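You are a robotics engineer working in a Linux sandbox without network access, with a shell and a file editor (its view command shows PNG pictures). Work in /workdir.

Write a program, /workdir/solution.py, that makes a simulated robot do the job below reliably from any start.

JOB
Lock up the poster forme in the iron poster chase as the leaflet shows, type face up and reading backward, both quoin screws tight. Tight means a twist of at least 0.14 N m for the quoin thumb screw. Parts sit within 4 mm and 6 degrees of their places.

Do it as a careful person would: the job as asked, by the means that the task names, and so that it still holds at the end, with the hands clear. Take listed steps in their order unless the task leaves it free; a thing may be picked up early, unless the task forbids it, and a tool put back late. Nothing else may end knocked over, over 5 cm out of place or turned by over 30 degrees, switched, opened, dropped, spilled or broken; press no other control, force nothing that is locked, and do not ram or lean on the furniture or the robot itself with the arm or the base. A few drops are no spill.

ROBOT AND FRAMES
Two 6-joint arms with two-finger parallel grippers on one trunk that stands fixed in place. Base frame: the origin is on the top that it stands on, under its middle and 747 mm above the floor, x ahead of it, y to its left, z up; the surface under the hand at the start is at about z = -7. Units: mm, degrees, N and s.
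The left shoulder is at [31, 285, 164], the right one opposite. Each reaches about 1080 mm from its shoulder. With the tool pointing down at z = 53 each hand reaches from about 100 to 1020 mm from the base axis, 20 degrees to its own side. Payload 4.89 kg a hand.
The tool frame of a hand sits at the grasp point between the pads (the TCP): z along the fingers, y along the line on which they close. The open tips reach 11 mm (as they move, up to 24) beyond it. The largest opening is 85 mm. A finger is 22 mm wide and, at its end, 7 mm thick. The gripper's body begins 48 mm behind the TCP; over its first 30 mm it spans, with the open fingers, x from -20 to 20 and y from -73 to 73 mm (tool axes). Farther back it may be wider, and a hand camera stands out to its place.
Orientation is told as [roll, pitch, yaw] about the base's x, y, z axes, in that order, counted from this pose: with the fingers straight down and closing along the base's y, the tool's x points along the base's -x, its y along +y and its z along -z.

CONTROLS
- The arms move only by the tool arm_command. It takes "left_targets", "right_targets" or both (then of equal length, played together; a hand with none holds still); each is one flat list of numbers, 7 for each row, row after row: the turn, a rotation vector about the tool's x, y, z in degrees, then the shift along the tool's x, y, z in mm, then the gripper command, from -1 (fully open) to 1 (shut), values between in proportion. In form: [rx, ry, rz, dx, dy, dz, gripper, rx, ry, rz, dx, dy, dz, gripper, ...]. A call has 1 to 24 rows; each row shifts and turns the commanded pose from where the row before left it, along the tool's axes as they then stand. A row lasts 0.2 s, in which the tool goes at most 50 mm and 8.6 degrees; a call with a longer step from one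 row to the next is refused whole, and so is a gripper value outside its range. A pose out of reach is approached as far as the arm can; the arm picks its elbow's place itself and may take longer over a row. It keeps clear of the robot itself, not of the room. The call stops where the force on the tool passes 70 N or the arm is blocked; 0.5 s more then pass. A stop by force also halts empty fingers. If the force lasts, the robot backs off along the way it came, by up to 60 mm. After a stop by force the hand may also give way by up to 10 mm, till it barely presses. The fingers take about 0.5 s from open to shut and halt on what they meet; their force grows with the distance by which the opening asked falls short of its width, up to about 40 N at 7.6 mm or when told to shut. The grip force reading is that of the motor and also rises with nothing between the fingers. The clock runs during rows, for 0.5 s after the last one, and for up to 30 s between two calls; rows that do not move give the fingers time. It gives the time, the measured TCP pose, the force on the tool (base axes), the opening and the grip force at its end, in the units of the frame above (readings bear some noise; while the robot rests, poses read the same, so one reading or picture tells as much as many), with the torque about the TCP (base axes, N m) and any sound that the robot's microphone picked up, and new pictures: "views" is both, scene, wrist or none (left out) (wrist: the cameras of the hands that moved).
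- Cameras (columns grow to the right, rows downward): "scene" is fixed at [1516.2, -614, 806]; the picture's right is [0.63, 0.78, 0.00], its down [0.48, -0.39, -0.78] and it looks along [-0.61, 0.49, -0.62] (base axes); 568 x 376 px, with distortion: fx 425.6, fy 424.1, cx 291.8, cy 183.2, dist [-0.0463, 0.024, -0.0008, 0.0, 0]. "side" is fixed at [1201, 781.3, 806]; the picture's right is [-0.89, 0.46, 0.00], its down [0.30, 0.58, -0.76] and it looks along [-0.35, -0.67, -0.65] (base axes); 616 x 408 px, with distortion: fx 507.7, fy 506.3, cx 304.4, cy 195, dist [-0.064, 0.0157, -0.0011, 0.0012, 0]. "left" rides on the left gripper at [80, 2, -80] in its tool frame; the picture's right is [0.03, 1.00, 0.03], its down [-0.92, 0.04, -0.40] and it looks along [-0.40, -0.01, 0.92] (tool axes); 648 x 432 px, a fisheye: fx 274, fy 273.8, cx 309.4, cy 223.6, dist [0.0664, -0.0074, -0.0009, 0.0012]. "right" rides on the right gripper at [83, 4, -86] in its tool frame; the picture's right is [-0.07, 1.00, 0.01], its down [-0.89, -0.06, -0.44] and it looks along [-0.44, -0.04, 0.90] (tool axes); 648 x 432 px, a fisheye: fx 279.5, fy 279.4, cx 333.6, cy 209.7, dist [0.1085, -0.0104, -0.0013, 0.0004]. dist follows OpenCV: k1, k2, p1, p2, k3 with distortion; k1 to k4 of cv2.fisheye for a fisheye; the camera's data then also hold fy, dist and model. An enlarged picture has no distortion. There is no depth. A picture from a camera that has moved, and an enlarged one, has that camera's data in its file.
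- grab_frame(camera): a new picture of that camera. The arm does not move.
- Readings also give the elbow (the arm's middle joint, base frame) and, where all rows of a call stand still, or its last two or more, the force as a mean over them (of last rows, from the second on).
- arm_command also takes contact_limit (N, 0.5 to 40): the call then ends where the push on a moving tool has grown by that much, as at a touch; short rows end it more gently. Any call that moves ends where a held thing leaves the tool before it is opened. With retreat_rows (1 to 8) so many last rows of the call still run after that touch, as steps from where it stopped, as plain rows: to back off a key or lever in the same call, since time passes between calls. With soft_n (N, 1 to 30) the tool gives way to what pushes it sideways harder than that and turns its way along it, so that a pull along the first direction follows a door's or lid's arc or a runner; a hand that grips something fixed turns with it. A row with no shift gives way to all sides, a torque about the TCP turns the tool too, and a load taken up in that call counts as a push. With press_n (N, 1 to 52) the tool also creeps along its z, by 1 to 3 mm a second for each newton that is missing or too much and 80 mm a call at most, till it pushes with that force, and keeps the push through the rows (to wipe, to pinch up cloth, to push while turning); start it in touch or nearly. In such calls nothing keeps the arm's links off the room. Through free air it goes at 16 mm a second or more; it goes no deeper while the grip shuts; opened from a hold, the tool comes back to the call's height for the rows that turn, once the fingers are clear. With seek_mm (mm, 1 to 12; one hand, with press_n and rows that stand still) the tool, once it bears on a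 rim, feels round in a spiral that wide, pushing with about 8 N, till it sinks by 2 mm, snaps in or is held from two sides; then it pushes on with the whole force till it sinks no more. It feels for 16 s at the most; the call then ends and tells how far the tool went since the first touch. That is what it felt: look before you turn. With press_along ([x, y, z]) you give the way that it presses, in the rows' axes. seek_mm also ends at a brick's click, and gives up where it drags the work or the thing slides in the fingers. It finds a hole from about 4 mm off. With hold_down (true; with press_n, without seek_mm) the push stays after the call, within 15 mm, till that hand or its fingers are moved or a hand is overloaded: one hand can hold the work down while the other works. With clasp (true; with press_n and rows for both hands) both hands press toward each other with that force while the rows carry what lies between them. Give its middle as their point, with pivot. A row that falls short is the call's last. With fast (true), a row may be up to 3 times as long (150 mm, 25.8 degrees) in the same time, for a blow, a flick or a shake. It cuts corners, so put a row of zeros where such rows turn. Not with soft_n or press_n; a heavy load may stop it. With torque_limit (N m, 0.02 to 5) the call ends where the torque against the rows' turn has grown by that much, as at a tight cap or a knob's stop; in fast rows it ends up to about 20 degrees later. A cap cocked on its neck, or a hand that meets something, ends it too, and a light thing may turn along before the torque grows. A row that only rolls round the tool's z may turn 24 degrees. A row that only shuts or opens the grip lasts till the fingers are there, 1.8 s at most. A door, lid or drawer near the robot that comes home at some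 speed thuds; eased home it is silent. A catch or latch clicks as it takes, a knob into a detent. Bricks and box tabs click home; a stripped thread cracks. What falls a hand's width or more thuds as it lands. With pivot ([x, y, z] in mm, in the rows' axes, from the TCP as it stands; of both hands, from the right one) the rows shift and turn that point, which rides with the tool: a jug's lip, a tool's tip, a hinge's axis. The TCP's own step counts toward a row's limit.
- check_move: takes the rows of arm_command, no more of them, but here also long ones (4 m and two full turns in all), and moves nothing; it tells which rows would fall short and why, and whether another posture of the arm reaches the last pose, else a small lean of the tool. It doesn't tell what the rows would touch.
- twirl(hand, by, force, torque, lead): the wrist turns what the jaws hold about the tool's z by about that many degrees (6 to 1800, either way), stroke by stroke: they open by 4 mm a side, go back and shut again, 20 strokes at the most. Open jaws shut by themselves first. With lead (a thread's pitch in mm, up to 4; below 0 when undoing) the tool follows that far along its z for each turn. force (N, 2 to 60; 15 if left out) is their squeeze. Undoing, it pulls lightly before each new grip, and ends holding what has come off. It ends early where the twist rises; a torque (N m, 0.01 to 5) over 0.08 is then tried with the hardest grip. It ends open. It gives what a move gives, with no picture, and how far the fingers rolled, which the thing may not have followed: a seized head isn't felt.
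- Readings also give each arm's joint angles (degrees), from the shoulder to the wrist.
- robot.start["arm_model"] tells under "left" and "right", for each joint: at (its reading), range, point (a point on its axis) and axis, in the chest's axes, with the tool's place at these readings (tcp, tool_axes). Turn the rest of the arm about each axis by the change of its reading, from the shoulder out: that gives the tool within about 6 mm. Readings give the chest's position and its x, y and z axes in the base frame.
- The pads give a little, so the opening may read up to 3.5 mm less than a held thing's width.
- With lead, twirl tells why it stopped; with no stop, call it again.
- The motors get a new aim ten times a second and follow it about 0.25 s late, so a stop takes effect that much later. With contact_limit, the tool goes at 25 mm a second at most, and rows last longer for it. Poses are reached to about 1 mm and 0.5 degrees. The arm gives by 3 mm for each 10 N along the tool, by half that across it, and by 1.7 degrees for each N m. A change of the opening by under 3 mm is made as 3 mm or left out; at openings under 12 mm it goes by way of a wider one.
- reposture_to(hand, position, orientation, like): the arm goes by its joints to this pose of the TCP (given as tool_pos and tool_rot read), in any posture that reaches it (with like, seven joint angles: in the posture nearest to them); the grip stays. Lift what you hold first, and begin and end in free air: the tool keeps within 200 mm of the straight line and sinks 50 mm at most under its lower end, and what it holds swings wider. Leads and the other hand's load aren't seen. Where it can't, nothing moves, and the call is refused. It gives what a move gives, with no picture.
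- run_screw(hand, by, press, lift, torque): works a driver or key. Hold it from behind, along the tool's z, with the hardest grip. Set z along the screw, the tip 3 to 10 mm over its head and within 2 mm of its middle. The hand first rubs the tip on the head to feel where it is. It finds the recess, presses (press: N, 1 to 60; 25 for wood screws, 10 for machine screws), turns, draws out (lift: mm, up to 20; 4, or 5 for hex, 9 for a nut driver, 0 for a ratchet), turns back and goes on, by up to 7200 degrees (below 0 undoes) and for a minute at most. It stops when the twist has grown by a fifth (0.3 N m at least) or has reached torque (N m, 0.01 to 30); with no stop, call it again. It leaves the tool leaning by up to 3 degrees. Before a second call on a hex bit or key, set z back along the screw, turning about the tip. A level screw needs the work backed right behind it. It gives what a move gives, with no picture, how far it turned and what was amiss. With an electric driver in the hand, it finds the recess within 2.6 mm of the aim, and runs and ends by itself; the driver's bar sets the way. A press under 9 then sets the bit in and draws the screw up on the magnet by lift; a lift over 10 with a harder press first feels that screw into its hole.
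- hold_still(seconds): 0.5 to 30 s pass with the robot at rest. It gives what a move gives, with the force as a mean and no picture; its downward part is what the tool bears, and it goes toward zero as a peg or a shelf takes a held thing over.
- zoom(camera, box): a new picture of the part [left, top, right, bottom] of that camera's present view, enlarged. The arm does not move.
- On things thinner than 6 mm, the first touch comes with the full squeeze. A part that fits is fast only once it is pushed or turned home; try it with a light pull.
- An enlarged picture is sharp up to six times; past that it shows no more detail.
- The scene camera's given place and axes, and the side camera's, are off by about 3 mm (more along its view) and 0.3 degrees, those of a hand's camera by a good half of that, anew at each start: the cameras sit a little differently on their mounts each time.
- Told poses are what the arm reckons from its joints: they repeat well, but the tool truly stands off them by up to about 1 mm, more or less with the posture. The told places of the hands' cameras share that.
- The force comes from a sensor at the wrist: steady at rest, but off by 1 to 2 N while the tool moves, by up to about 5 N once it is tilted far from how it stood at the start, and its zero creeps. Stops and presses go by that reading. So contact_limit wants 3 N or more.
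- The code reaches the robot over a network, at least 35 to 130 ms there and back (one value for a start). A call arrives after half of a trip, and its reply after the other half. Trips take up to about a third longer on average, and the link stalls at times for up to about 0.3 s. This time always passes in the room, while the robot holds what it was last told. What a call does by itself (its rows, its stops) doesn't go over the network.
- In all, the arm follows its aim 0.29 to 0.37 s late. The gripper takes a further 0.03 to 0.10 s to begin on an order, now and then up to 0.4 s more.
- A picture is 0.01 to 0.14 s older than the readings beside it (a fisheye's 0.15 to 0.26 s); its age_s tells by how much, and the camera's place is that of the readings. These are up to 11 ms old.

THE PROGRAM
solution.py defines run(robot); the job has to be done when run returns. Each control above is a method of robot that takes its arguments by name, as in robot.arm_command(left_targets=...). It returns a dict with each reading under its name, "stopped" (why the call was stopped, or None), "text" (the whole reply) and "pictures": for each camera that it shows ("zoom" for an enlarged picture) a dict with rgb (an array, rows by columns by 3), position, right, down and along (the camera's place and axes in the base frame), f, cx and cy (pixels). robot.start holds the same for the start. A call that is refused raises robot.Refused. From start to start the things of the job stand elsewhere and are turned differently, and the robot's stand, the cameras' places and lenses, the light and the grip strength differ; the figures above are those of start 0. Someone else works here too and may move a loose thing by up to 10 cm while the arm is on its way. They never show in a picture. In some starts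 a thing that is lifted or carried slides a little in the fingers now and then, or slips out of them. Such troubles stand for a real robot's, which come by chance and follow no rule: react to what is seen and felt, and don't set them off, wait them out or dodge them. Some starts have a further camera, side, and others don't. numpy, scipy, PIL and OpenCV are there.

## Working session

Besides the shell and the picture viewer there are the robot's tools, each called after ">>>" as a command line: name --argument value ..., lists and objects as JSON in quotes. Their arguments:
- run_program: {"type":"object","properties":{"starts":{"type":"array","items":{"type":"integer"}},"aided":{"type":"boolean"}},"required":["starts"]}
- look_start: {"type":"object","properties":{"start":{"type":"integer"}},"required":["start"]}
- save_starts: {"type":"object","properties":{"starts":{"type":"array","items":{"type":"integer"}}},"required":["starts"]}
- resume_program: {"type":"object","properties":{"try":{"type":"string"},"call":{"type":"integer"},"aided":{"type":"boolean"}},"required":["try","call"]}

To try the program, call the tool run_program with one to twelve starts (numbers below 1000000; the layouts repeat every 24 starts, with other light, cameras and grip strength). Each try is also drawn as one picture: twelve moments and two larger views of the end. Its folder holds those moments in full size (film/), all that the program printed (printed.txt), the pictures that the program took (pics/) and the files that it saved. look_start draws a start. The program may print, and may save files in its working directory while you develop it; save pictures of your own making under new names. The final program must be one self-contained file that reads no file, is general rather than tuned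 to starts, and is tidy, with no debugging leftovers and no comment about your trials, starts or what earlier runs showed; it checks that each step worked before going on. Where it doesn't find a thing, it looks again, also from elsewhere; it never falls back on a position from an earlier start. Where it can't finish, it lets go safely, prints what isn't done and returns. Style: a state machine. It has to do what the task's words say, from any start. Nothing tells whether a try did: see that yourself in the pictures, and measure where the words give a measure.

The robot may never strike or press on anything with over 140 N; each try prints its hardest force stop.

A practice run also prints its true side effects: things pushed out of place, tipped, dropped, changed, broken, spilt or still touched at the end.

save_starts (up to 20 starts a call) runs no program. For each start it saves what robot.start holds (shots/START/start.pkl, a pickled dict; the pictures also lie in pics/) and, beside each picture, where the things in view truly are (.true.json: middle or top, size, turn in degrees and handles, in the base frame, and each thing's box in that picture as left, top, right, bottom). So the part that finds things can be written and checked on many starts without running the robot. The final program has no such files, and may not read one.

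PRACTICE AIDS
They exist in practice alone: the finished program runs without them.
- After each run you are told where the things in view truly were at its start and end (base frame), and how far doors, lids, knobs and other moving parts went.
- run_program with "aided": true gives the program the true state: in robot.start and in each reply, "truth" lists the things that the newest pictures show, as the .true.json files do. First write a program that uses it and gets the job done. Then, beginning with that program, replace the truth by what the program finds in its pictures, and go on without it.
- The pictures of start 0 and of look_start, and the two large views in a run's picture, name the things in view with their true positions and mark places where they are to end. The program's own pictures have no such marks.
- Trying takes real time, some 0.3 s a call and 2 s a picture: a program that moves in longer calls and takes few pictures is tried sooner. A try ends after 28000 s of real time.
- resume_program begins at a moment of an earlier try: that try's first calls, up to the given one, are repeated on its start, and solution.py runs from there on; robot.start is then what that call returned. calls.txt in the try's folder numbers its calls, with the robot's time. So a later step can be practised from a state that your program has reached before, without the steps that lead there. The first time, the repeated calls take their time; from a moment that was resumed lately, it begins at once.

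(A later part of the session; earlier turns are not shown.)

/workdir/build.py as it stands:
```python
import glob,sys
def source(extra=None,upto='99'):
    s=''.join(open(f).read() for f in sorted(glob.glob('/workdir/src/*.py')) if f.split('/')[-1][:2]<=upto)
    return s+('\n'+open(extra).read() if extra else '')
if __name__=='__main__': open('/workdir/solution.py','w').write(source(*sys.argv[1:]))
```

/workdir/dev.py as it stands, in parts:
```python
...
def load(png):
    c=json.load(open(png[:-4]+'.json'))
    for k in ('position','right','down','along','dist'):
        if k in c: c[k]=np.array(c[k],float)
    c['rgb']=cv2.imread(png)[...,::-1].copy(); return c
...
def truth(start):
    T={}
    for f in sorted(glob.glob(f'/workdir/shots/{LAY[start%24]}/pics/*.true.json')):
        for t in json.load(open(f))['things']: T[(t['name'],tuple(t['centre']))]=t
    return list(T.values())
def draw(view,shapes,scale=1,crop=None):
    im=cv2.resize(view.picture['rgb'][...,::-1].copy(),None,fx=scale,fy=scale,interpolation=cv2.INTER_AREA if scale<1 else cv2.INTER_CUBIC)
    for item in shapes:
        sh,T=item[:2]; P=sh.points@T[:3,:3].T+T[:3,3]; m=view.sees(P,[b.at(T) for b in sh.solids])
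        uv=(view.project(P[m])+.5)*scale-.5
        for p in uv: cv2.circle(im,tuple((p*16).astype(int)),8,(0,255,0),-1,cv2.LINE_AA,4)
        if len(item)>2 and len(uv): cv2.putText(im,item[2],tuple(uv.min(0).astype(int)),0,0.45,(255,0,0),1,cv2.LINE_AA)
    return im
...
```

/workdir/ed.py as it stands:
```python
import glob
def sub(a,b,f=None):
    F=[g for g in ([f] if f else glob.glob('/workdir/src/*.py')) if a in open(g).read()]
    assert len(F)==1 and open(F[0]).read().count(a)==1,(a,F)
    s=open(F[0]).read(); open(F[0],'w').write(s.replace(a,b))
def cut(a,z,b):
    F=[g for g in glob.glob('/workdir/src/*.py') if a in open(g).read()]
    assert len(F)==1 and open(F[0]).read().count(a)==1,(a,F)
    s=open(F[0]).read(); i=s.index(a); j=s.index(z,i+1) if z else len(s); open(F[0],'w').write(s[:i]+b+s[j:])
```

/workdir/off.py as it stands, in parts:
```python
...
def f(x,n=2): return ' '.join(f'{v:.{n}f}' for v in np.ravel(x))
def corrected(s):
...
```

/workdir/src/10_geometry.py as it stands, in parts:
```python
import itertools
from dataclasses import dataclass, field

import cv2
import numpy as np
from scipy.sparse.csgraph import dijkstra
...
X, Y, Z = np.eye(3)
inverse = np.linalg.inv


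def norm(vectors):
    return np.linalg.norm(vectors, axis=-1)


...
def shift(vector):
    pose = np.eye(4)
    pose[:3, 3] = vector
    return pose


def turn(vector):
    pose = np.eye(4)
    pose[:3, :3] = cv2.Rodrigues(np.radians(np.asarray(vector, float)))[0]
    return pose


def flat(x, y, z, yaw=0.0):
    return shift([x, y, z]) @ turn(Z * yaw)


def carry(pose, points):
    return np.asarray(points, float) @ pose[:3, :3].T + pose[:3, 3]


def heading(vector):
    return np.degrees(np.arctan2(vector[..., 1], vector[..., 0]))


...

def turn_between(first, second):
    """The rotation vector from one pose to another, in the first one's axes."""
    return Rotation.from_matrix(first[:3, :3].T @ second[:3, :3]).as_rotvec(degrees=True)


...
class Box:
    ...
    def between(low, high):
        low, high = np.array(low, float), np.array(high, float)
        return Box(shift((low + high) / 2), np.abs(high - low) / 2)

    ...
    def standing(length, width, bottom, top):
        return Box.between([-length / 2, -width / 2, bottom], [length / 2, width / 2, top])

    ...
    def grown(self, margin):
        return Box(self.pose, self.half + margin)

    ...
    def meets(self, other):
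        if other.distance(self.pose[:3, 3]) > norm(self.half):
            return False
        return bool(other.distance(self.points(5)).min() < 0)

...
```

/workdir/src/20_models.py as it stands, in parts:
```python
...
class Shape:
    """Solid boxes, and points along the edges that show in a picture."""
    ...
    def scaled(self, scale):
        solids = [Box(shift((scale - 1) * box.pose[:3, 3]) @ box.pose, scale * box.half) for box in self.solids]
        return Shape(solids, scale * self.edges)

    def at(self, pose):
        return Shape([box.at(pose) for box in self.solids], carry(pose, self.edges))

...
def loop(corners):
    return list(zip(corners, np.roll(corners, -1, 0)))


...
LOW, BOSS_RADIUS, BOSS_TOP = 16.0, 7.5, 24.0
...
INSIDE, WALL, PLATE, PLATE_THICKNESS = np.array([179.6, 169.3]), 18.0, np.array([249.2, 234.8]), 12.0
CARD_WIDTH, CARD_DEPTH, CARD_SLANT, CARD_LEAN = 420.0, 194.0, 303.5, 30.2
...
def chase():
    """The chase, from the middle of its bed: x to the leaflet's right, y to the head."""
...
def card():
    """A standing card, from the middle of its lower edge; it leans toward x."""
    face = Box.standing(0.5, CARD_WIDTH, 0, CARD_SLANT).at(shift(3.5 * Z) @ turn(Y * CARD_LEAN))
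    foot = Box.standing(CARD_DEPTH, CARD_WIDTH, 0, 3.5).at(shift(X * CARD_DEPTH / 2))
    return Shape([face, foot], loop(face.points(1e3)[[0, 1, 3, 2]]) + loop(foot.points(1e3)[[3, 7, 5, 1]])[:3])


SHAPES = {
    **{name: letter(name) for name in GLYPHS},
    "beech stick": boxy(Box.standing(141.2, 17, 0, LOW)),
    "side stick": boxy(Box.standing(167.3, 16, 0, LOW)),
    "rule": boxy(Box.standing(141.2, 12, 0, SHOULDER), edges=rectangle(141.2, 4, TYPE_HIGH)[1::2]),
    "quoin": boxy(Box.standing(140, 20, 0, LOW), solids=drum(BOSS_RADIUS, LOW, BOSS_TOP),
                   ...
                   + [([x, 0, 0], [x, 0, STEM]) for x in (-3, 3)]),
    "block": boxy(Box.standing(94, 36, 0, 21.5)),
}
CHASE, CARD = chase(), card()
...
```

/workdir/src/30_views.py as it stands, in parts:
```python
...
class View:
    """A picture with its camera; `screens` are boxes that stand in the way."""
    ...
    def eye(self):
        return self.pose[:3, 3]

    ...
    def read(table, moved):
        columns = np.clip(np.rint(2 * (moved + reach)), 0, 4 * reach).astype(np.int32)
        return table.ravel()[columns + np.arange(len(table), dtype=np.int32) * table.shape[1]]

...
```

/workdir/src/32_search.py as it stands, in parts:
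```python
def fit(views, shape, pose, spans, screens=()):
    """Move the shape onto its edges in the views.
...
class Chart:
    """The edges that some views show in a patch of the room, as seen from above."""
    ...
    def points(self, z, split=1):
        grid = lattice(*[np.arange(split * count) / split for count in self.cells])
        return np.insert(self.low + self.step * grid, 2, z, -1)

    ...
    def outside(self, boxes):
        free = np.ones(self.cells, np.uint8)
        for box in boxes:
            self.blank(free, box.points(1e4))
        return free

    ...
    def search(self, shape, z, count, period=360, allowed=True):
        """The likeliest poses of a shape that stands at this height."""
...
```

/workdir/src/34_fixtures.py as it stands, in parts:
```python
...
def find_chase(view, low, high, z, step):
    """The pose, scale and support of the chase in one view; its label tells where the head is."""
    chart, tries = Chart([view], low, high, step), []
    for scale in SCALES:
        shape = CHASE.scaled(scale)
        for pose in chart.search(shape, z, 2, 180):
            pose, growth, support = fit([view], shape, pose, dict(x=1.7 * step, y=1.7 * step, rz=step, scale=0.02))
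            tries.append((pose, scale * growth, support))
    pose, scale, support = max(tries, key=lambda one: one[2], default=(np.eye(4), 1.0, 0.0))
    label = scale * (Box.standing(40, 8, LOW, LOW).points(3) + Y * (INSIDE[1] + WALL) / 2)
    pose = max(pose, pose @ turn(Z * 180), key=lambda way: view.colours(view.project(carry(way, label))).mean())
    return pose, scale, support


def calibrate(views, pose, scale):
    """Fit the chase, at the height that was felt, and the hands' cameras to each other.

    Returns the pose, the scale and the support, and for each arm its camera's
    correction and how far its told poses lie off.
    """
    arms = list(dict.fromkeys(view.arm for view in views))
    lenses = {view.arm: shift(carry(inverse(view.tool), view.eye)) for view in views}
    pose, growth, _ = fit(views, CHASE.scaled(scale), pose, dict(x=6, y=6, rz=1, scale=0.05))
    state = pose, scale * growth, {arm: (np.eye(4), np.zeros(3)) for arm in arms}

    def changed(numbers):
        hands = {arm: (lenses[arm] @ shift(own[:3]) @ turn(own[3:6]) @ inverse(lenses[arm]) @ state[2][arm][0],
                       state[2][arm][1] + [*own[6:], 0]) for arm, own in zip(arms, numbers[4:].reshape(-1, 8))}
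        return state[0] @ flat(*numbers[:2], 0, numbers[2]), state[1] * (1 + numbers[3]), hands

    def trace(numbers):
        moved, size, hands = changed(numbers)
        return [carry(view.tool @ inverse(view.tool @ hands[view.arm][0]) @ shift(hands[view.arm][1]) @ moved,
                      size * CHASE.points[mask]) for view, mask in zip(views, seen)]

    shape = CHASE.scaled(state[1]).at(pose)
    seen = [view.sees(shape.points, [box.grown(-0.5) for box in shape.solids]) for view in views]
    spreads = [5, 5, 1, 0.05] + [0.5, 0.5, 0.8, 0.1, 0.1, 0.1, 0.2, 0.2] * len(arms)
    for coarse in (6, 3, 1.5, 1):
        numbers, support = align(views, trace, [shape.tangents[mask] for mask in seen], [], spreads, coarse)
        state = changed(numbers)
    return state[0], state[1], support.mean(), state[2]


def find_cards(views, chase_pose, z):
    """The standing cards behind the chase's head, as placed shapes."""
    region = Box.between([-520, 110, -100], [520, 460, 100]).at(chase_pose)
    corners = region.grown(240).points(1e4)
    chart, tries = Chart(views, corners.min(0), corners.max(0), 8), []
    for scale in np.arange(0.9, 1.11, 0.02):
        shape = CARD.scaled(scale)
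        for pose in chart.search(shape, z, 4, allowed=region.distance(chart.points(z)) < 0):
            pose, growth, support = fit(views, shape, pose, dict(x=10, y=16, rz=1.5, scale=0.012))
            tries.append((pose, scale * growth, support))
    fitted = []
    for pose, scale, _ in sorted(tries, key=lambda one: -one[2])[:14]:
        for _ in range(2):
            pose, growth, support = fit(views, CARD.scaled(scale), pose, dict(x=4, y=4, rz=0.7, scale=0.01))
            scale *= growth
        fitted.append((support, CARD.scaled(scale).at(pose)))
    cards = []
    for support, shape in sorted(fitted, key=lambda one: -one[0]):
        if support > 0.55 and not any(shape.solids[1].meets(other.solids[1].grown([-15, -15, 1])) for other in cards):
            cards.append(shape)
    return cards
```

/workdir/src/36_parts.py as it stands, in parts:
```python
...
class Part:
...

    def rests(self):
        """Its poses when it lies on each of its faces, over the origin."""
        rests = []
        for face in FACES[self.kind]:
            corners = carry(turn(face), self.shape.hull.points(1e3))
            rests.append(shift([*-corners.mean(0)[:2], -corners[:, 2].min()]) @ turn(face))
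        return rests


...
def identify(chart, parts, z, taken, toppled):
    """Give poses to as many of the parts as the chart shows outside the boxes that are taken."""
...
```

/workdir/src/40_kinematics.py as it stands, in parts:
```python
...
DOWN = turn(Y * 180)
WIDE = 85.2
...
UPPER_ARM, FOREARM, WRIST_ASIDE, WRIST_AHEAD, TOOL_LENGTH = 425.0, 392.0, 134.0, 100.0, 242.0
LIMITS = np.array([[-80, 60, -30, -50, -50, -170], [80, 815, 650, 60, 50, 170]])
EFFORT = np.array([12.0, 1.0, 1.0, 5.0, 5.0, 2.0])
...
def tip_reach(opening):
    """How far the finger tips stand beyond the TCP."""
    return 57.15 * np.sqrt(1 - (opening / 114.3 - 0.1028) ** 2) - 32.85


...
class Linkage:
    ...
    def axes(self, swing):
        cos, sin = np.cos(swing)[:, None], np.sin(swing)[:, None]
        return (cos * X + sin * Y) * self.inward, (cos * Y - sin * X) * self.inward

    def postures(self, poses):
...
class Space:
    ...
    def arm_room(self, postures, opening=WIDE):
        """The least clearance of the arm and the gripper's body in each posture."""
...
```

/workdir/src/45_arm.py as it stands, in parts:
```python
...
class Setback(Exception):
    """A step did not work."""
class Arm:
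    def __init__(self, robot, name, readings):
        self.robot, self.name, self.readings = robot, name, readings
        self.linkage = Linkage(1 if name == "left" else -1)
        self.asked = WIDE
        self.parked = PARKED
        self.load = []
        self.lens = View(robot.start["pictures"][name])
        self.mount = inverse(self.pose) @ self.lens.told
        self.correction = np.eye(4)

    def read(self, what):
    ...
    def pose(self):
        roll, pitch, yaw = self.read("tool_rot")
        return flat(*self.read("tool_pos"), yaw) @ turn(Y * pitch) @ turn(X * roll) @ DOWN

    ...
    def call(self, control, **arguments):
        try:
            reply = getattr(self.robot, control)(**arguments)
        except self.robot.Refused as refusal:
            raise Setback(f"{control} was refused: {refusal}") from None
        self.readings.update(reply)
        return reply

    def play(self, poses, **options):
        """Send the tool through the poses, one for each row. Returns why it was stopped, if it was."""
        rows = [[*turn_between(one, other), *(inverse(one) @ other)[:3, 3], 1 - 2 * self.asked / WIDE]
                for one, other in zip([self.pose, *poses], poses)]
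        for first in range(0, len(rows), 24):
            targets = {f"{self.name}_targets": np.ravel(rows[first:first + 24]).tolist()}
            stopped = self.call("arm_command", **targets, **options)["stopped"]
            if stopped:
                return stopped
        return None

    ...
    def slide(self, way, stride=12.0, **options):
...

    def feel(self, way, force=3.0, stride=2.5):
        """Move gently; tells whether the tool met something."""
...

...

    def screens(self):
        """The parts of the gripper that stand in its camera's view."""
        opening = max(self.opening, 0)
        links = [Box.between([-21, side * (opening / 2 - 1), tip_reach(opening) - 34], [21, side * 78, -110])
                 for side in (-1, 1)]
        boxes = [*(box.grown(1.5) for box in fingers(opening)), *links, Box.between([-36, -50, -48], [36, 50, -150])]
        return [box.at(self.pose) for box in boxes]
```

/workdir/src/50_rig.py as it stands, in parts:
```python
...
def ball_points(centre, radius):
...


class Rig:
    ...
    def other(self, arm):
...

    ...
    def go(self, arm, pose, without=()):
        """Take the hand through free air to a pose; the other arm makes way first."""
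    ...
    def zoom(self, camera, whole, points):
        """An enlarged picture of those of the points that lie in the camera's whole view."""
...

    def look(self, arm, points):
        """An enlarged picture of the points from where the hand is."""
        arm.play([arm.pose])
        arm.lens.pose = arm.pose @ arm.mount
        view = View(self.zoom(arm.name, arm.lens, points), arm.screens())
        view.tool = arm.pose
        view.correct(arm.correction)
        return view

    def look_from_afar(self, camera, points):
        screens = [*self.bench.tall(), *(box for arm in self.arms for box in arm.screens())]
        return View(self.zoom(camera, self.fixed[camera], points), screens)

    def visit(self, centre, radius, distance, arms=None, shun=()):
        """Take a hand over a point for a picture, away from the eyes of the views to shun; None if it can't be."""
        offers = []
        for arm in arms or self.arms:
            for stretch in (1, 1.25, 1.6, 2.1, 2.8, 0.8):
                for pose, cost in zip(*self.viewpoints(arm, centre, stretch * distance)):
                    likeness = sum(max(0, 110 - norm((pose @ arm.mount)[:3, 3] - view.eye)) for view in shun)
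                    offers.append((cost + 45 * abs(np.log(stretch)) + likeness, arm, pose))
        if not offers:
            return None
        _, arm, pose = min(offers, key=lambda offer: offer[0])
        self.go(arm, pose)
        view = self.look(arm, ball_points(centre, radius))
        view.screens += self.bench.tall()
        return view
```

View /workdir/shots/9/pics/000_scene.png

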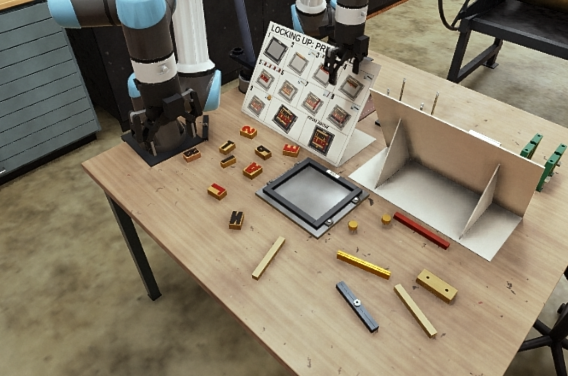

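```bash
cd /workdir && cat > t.py <<'EOF'
from off import *
G,T,k,top=corrected(9); V=G['fixed'][:1]+G['cards']+G['survey']
best=max([fit(V,CARD.scaled(1.03),T@flat(x,y,top-T[2,3],90),dict(x=10,y=16,rz=2)) for x in range(-290,-180,25) for y in (210,225,240,255)],key=lambda r:r[2])
print(f(carry(inverse(T),best[0][:3,3])),best[2],[f(fit([v],CARD.scaled(1.03),best[0],dict(x=4,y=4,rz=.7))[2]) for v in V])
best=max([fit(V,CARD.scaled(1.03),T@flat(x,y,top-T[2,3],90),dict(x=10,y=16,rz=2)) for x in range(-290,-180,25) for y in (110,125,140,155)],key=lambda r:r[2])
print(f(carry(inverse(T),best[0][:3,3])),best[2],[f(fit([v],CARD.scaled(1.03),best[0],dict(x=4,y=4,rz=.7))[2]) for v in V])
ims=[cv2.resize(draw(v,[(CARD.scaled(1.03),best[0])]),(500,333)) for v in V]
G,T,k,top=corrected(20); P=dict(pickle.load(open('parts.pkl','rb'))[20]); t=[t for t in truth(20) if t['name'].endswith(' i')][0]; print(P['I'][:2,3],heading(P['I'][:,0]),t['centre'],t['yaw'])
cv2.imwrite('v/a.png',np.vstack([np.hstack(ims[:3]),np.hstack(ims[3:6])]))
EOF
python t.py
```

```text
-197.99 204.65 -11.08 0.40225136 ['0.42', '0.33', '0.44', '0.32', '0.00', '0.00']
-240.11 135.11 -11.08 0.64710814 ['0.84', '0.67', '0.71', '0.80', '0.00', '0.00']
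[ 663.8 -341.9] -138.31705962998117 [663.0, -343.0, 11.0] 45.0
```

View /workdir/v/a.png

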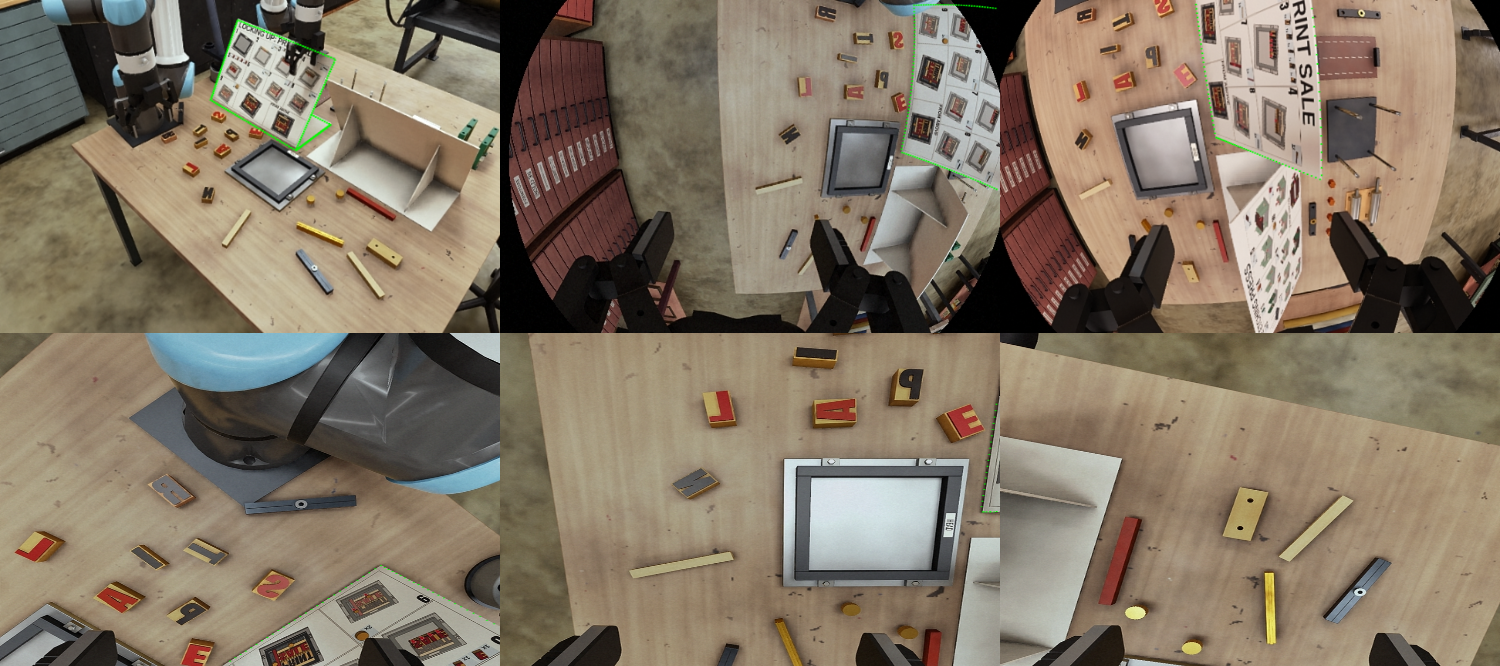

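```bash
cd /workdir && python - <<'EOF'
from ed import *
cut("def find_cards(","",'''def find_cards(views, chase_pose, z):
    """The standing cards behind the chase's head, as placed shapes."""
    region = Box.between([-520, 80, -100], [520, 460, 100]).at(chase_pose)
    corners = region.grown(240).points(1e4)
    chart, cards = Chart(views, corners.min(0), corners.max(0), 8), []

    def refined(pose, scale, play):
        spans = dict(x=play, y=1.5 * play, rz=play / 6, scale=0.012)
        pose, growth, support = fit(views, CARD.scaled(scale), pose, spans, [one.solids[0] for one in cards])
        return pose, scale * growth, support

    while len(cards) < 3:
        feet = [one.solids[1].grown([-15, -15, 1]) for one in cards]
        allowed = (region.distance(chart.points(z)) < 0) & chart.outside([foot.grown(30) for foot in feet])
        tries = [refined(pose, scale, 10) for scale in np.arange(0.9, 1.11, 0.025)
                 for pose in chart.search(CARD.scaled(scale), z, 6, allowed=allowed)
                 if not any(CARD.solids[1].grown([-25, -25, 0]).at(pose).meets(foot) for foot in feet)]
        tries = [refined(*refined(pose, scale, 4)[:2], 3) for pose, scale, _ in sorted(tries, key=last)[-6:]]
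        pose, scale, support = max(tries, key=last, default=(None, None, 0.0))
        if support < 0.55:
            break
        cards.append(CARD.scaled(scale).at(pose))
    return cards


''')
sub("max(tries, key=lambda one: one[2], default=(np.eye(4), 1.0, 0.0))","max(tries, key=last, default=(np.eye(4), 1.0, 0.0))")
sub("inverse = np.linalg.inv\n","inverse = np.linalg.inv\nfirst, last = itemgetter(0), itemgetter(-1)\n")
sub("from dataclasses import dataclass, field\n","from dataclasses import dataclass\nfrom enum import Enum, auto\nfrom operator import itemgetter\n")
sub('''def turn_between(first, second):
    """The rotation vector from one pose to another, in the first one's axes."""
    return Rotation.from_matrix(first[:3, :3].T @ second[:3, :3])''','''def turn_between(one, other):
    """The rotation vector from one pose to another, in the first one's axes."""
    return Rotation.from_matrix(one[:3, :3].T @ other[:3, :3])''')
sub('''        for first in range(0, len(rows), 24):
            targets = {f"{self.name}_targets": np.ravel(rows[first:first + 24]).tolist()}''','''        for index in range(0, len(rows), 24):
            targets = {f"{self.name}_targets": np.ravel(rows[index:index + 24]).tolist()}''')
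sub('''    return Shape([face, foot], loop(face.points(1e3)[[0, 1, 3, 2]]) + loop(foot.points(1e3)[[3, 7, 5, 1]])[:3])''',
'''    struts = [Box.between([-40, y - 4, 0], [0, y + 4, 200]).at(shift(X * CARD_DEPTH) @ turn(Y * -24))
              for y in (-126, 126)]
    edges = loop(face.points(1e3)[[0, 1, 3, 2]]) + loop(foot.points(1e3)[[3, 7, 5, 1]])[:3]
    return Shape([face, foot, *struts], edges)''')
sub("        self.correction = np.eye(4)\n","        self.correction, self.offset = np.eye(4), np.zeros(3)\n")
sub('''        return flat(*self.read("tool_pos"), yaw)''','''        return flat(*(self.read("tool_pos") - self.offset), yaw)''')
sub('''    def screens(self):''','''    def view(self, picture):
        view = View(picture, self.screens())
        view.arm, view.tool = self, shift(self.offset) @ self.pose
        self.correct(view)
        return view

    def correct(self, view):
        view.pose = shift(-self.offset) @ view.tool @ self.correction @ inverse(view.tool) @ view.told

    def screens(self):''')
cut("        view = View(self.zoom(arm.name","    def look_from_afar",'''        view = arm.view(self.zoom(arm.name, arm.lens, points))
        view.screens += self.bench.screens()
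        return view

    def look_around(self, arm):
        """The whole view of a hand's camera."""
        arm.play([arm.pose])
        view = arm.view(arm.call("grab_frame", camera=arm.name)["pictures"][arm.name])
        view.screens += self.bench.screens()
        return view

''')
sub("screens = [*self.bench.tall(), *(box","screens = [*self.bench.screens(), *(box")
sub('''        view = self.look(arm, ball_points(centre, radius))
        view.screens += self.bench.tall()
        return view
''','''        return self.look(arm, ball_points(centre, radius))
''')
sub("LIMITS = np.array([[-80, 60, -30, -50, -50, -170], [80, 815, 650, 60, 50, 170]])","LIMITS = np.array([[-80, 60, -30, -50, -55, -170], [80, 815, 650, 70, 55, 170]])")
EOF
cat > src/48_bench.py <<'EOF'
# ----------------------------------------------------------------------------
# What is known of the things on the bench
# ----------------------------------------------------------------------------
class Bench:
    def __init__(self):
        self.chase, self.scale = np.eye(4), 1.0
        self.cards, self.parts = [], []

    @property
    def top(self):
        return self.chase[2, 3] - self.scale * PLATE_THICKNESS

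    def screens(self):
        return [one.solids[0] for one in self.cards]

    def tall(self):
        return [box for one in self.cards for box in (one.solids[0], *one.solids[2:])]

    def fixtures(self):
        """The chase, the cards' feet, and the space behind the cards, where other work lies."""
        behind = Box.between([-450, 335, -20], [450, 650, 150])
        return [*(box.at(self.chase) for box in (*CHASE.scaled(self.scale).solids, behind)),
                *(one.solids[1] for one in self.cards)]

    def lying(self, without=()):
        return [part for part in self.parts if part.pose is not None and part not in without]

    def low(self, without=()):
        return [*self.fixtures(), *(box for part in self.lying(without) for box in part.boxes())]


EOF
python - <<'EOF'
import sys; sys.path.insert(0,'/workdir')
from ed import *
sub('''    def rests(self):''','''    def boxes(self, pose=None):
        """The room that it takes up at a pose, or where it lies."""
        boxes = [self.shape.hull]
        if self.kind == "quoin":
            boss = 2 * BOSS_RADIUS * self.shape.size[2] / BOSS_TOP
            boxes = [self.shape.solids[0], Box.standing(boss, boss, 0, self.shape.size[2])]
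        return [box.at(self.pose if pose is None else pose) for box in boxes]

    def rests(self):''')
EOF
cat > src/80_job.py <<'EOF'
# ----------------------------------------------------------------------------
# The job, as a state machine
# ----------------------------------------------------------------------------
KINDS = ["beech stick", *"TNIRP", "rule", *"ELAS", "beech stick", "side stick", "quoin", "quoin", "screw", "screw"]


class Job:
    def __init__(self, robot):
        self.bench = Bench()
        self.rig = Rig(robot, self.bench)
        self.wide, self.overview = [], []

    def get_bearings(self):
        """Find the chase and the cards from afar, with the hands raised."""
        bench, rig = self.bench, self.rig
        for arm in rig.arms:
            arm.slide(Z * max(430 - arm.pose[2, 3], 30), 40)
        afar = [View(rig.arms[0].call("grab_frame", camera=name)["pictures"][name]) for name in rig.fixed]
        self.wide += [*afar, *(rig.look_around(arm) for arm in rig.arms)]
        for view in self.wide[-2 - len(afar):]:
            bench.chase, bench.scale, support = find_chase(view, (100, -800), (1200, 800), 7, 5)
            print('chase',support)#D
            if support > 0.7:
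                break
        else:
            raise Setback("the chase is not in sight")
        bench.cards = find_cards(self.wide, bench.chase, bench.top)

    def feel_bed(self, arm):
        """The height of the chase's bed by this arm's readings, or None if it can't get there."""
        poses = np.array([self.bench.chase @ flat(x, y, tip_reach(0), yaw) @ DOWN
                          for x, y in ((-20, -10), (-50, -45)) for yaw in range(0, 360, 20)])
        space = self.rig.space(arm)
        rooms = np.min([space.arm_room(arm.linkage.postures(shift(Z * z) @ poses), 0) for z in (-5, 45)], 0)
        if rooms.max() < 10:
            return None
        effort = norm((arm.linkage.postures(poses) - arm.posture) * EFFORT)
        arm.asked = 0.0
        self.rig.go(arm, shift(Z * 45) @ poses[np.argmax(np.minimum(rooms, 25) - effort / 100)])
        arm.slide(Z * -20)
        if not arm.feel(Z * -50, 3):
            raise Setback("the chase's bed was not felt")
        arm.slide(Z * 3)
        arm.feel(Z * -8, 3, 0.7)
        height = arm.pose[2, 3] - tip_reach(0)
        print('bed',arm.name,round(height,2),arm.force,round(self.bench.chase[2,3],1))#D
        arm.slide(Z * 50)
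        arm.asked = WIDE
        return height

    def measure_chase(self):
        """Look at the empty chase from all sides and touch it; that also sets the hands' cameras right."""
        bench, views, heights = self.bench, [], {}
        for arm in self.rig.arms:
            own = []
            for distance in (290, 210, 210, 210):
                own += filter(None, [self.rig.visit(bench.chase[:3, 3], 150, distance, [arm], own)])
            if own and not views:
                spans = dict(x=14, y=14, z=12, rz=2)
                bench.chase = fit(own, CHASE.scaled(bench.scale), bench.chase, spans)[0]
            height = self.feel_bed(arm) if own else None
            if height is not None:
                heights[arm] = height
            views += own
        if not heights:
            raise Setback("the chase is out of reach")
        bench.chase[2, 3] = next(iter(heights.values()))
        offsets = {arm: Z * (heights.get(arm, bench.chase[2, 3]) - bench.chase[2, 3]) for arm in self.rig.arms}
        bench.chase, bench.scale, support, hands = calibrate(views, bench.chase, bench.scale, offsets)
        print('calibrated',round(support,2),round(bench.scale,3),[h[1].round(1) for h in hands.values()])#D
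        if support < 0.7:
            raise Setback("the chase was not seen well")
        for arm, (correction, offset) in hands.items():
            arm.correction, arm.offset = correction, offset
        bench.parts = [Part(kind, SHAPES[kind].scaled(bench.scale)) for kind in KINDS]
        bench.parts.append(Part("block", SHAPES["block"]))

    def survey(self):
        """Find all the loose parts from above."""
        bench = self.bench
        for spot in ((400, -60), (0, -150), (-400, -40)):
            self.overview += filter(None, [self.rig.visit(carry(bench.chase, [*spot, 0]), 270, 420)])
        corners = Box.between([-700, -420, 0], [700, 330, 0]).at(bench.chase).points(1e4)
        chart = Chart(self.overview, corners.min(0), corners.max(0), 2)
        identify(chart, bench.parts, bench.top, bench.fixtures(), ("screw", "block"))
EOF
python - <<'EOF'
import sys; sys.path.insert(0,'/workdir')
from ed import *
sub("def calibrate(views, pose, scale):","def calibrate(views, pose, scale, offsets):")
sub("{arm: (np.eye(4), np.zeros(3)) for arm in arms}","{arm: (np.eye(4), offsets[arm]) for arm in arms}")
sub("Box.standing(94, 36, 0, 21.5)","Box.standing(93.5, 35.6, 0, 21)")
EOF
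cat > probes/common.py <<'EOF'
import pickle,time
def pack(v): return dict(picture={**v.picture,'rgb':cv2.imencode('.png',v.picture['rgb'])[1]},tool=v.tool,pose=v.pose,screens=[(b.pose,b.half) for b in v.screens])
def f(x,n=1): return ' '.join(f'{v:.{n}f}' for v in np.ravel(x))
def snapshot(job):
    b=job.bench
    return dict(chase=b.chase,scale=b.scale,cards=[([(x.pose,x.half) for x in c.solids],c.edges) for c in b.cards],parts=[(p.kind,p.pose) for p in b.parts],arms=[(a.correction,a.offset) for a in job.rig.arms],mounts=[a.mount for a in job.rig.arms])
def restore(job,d):
    b=job.bench; b.chase,b.scale=d['chase'],d['scale']; b.cards=[Shape([Box(*x) for x in s],e) for s,e in d['cards']]
    b.parts=[Part(k,SHAPES[k].scaled(1 if k=='block' else b.scale),p) for k,p in d['parts']]
    for a,(c,o) in zip(job.rig.arms,d['arms']): a.correction,a.offset=c,o
EOF
cat > probes/open.py <<'EOF'
def run(robot):
    job=Job(robot)
    try:
        job.get_bearings(); job.measure_chase(); job.survey()
    finally:
        pickle.dump(dict(snapshot(job),wide=[pack(v) for v in job.wide],overview=[pack(v) for v in job.overview]),open('world.pkl','wb'))
    print(len(job.bench.cards),'missing',[p.kind for p in job.bench.parts if p.pose is None],job.rig.arms[0].readings['t'])
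EOF
sed -i "s|return s+('\\\\n'+open(extra).read() if extra else '')|return s+('\\\\n'+open('/workdir/probes/common.py').read()+open(extra).read() if extra else '')|" build.py; cat build.py; python build.py probes/open.py && python -c "import solution"
```

```text
import glob,sys
def source(extra=None,upto='99'):
    s=''.join(open(f).read() for f in sorted(glob.glob('/workdir/src/*.py')) if f.split('/')[-1][:2]<=upto)
    return s+('\n'+open('/workdir/probes/common.py').read()+open(extra).read() if extra else '')
if __name__=='__main__': open('/workdir/solution.py','w').write(source(*sys.argv[1:]))
```

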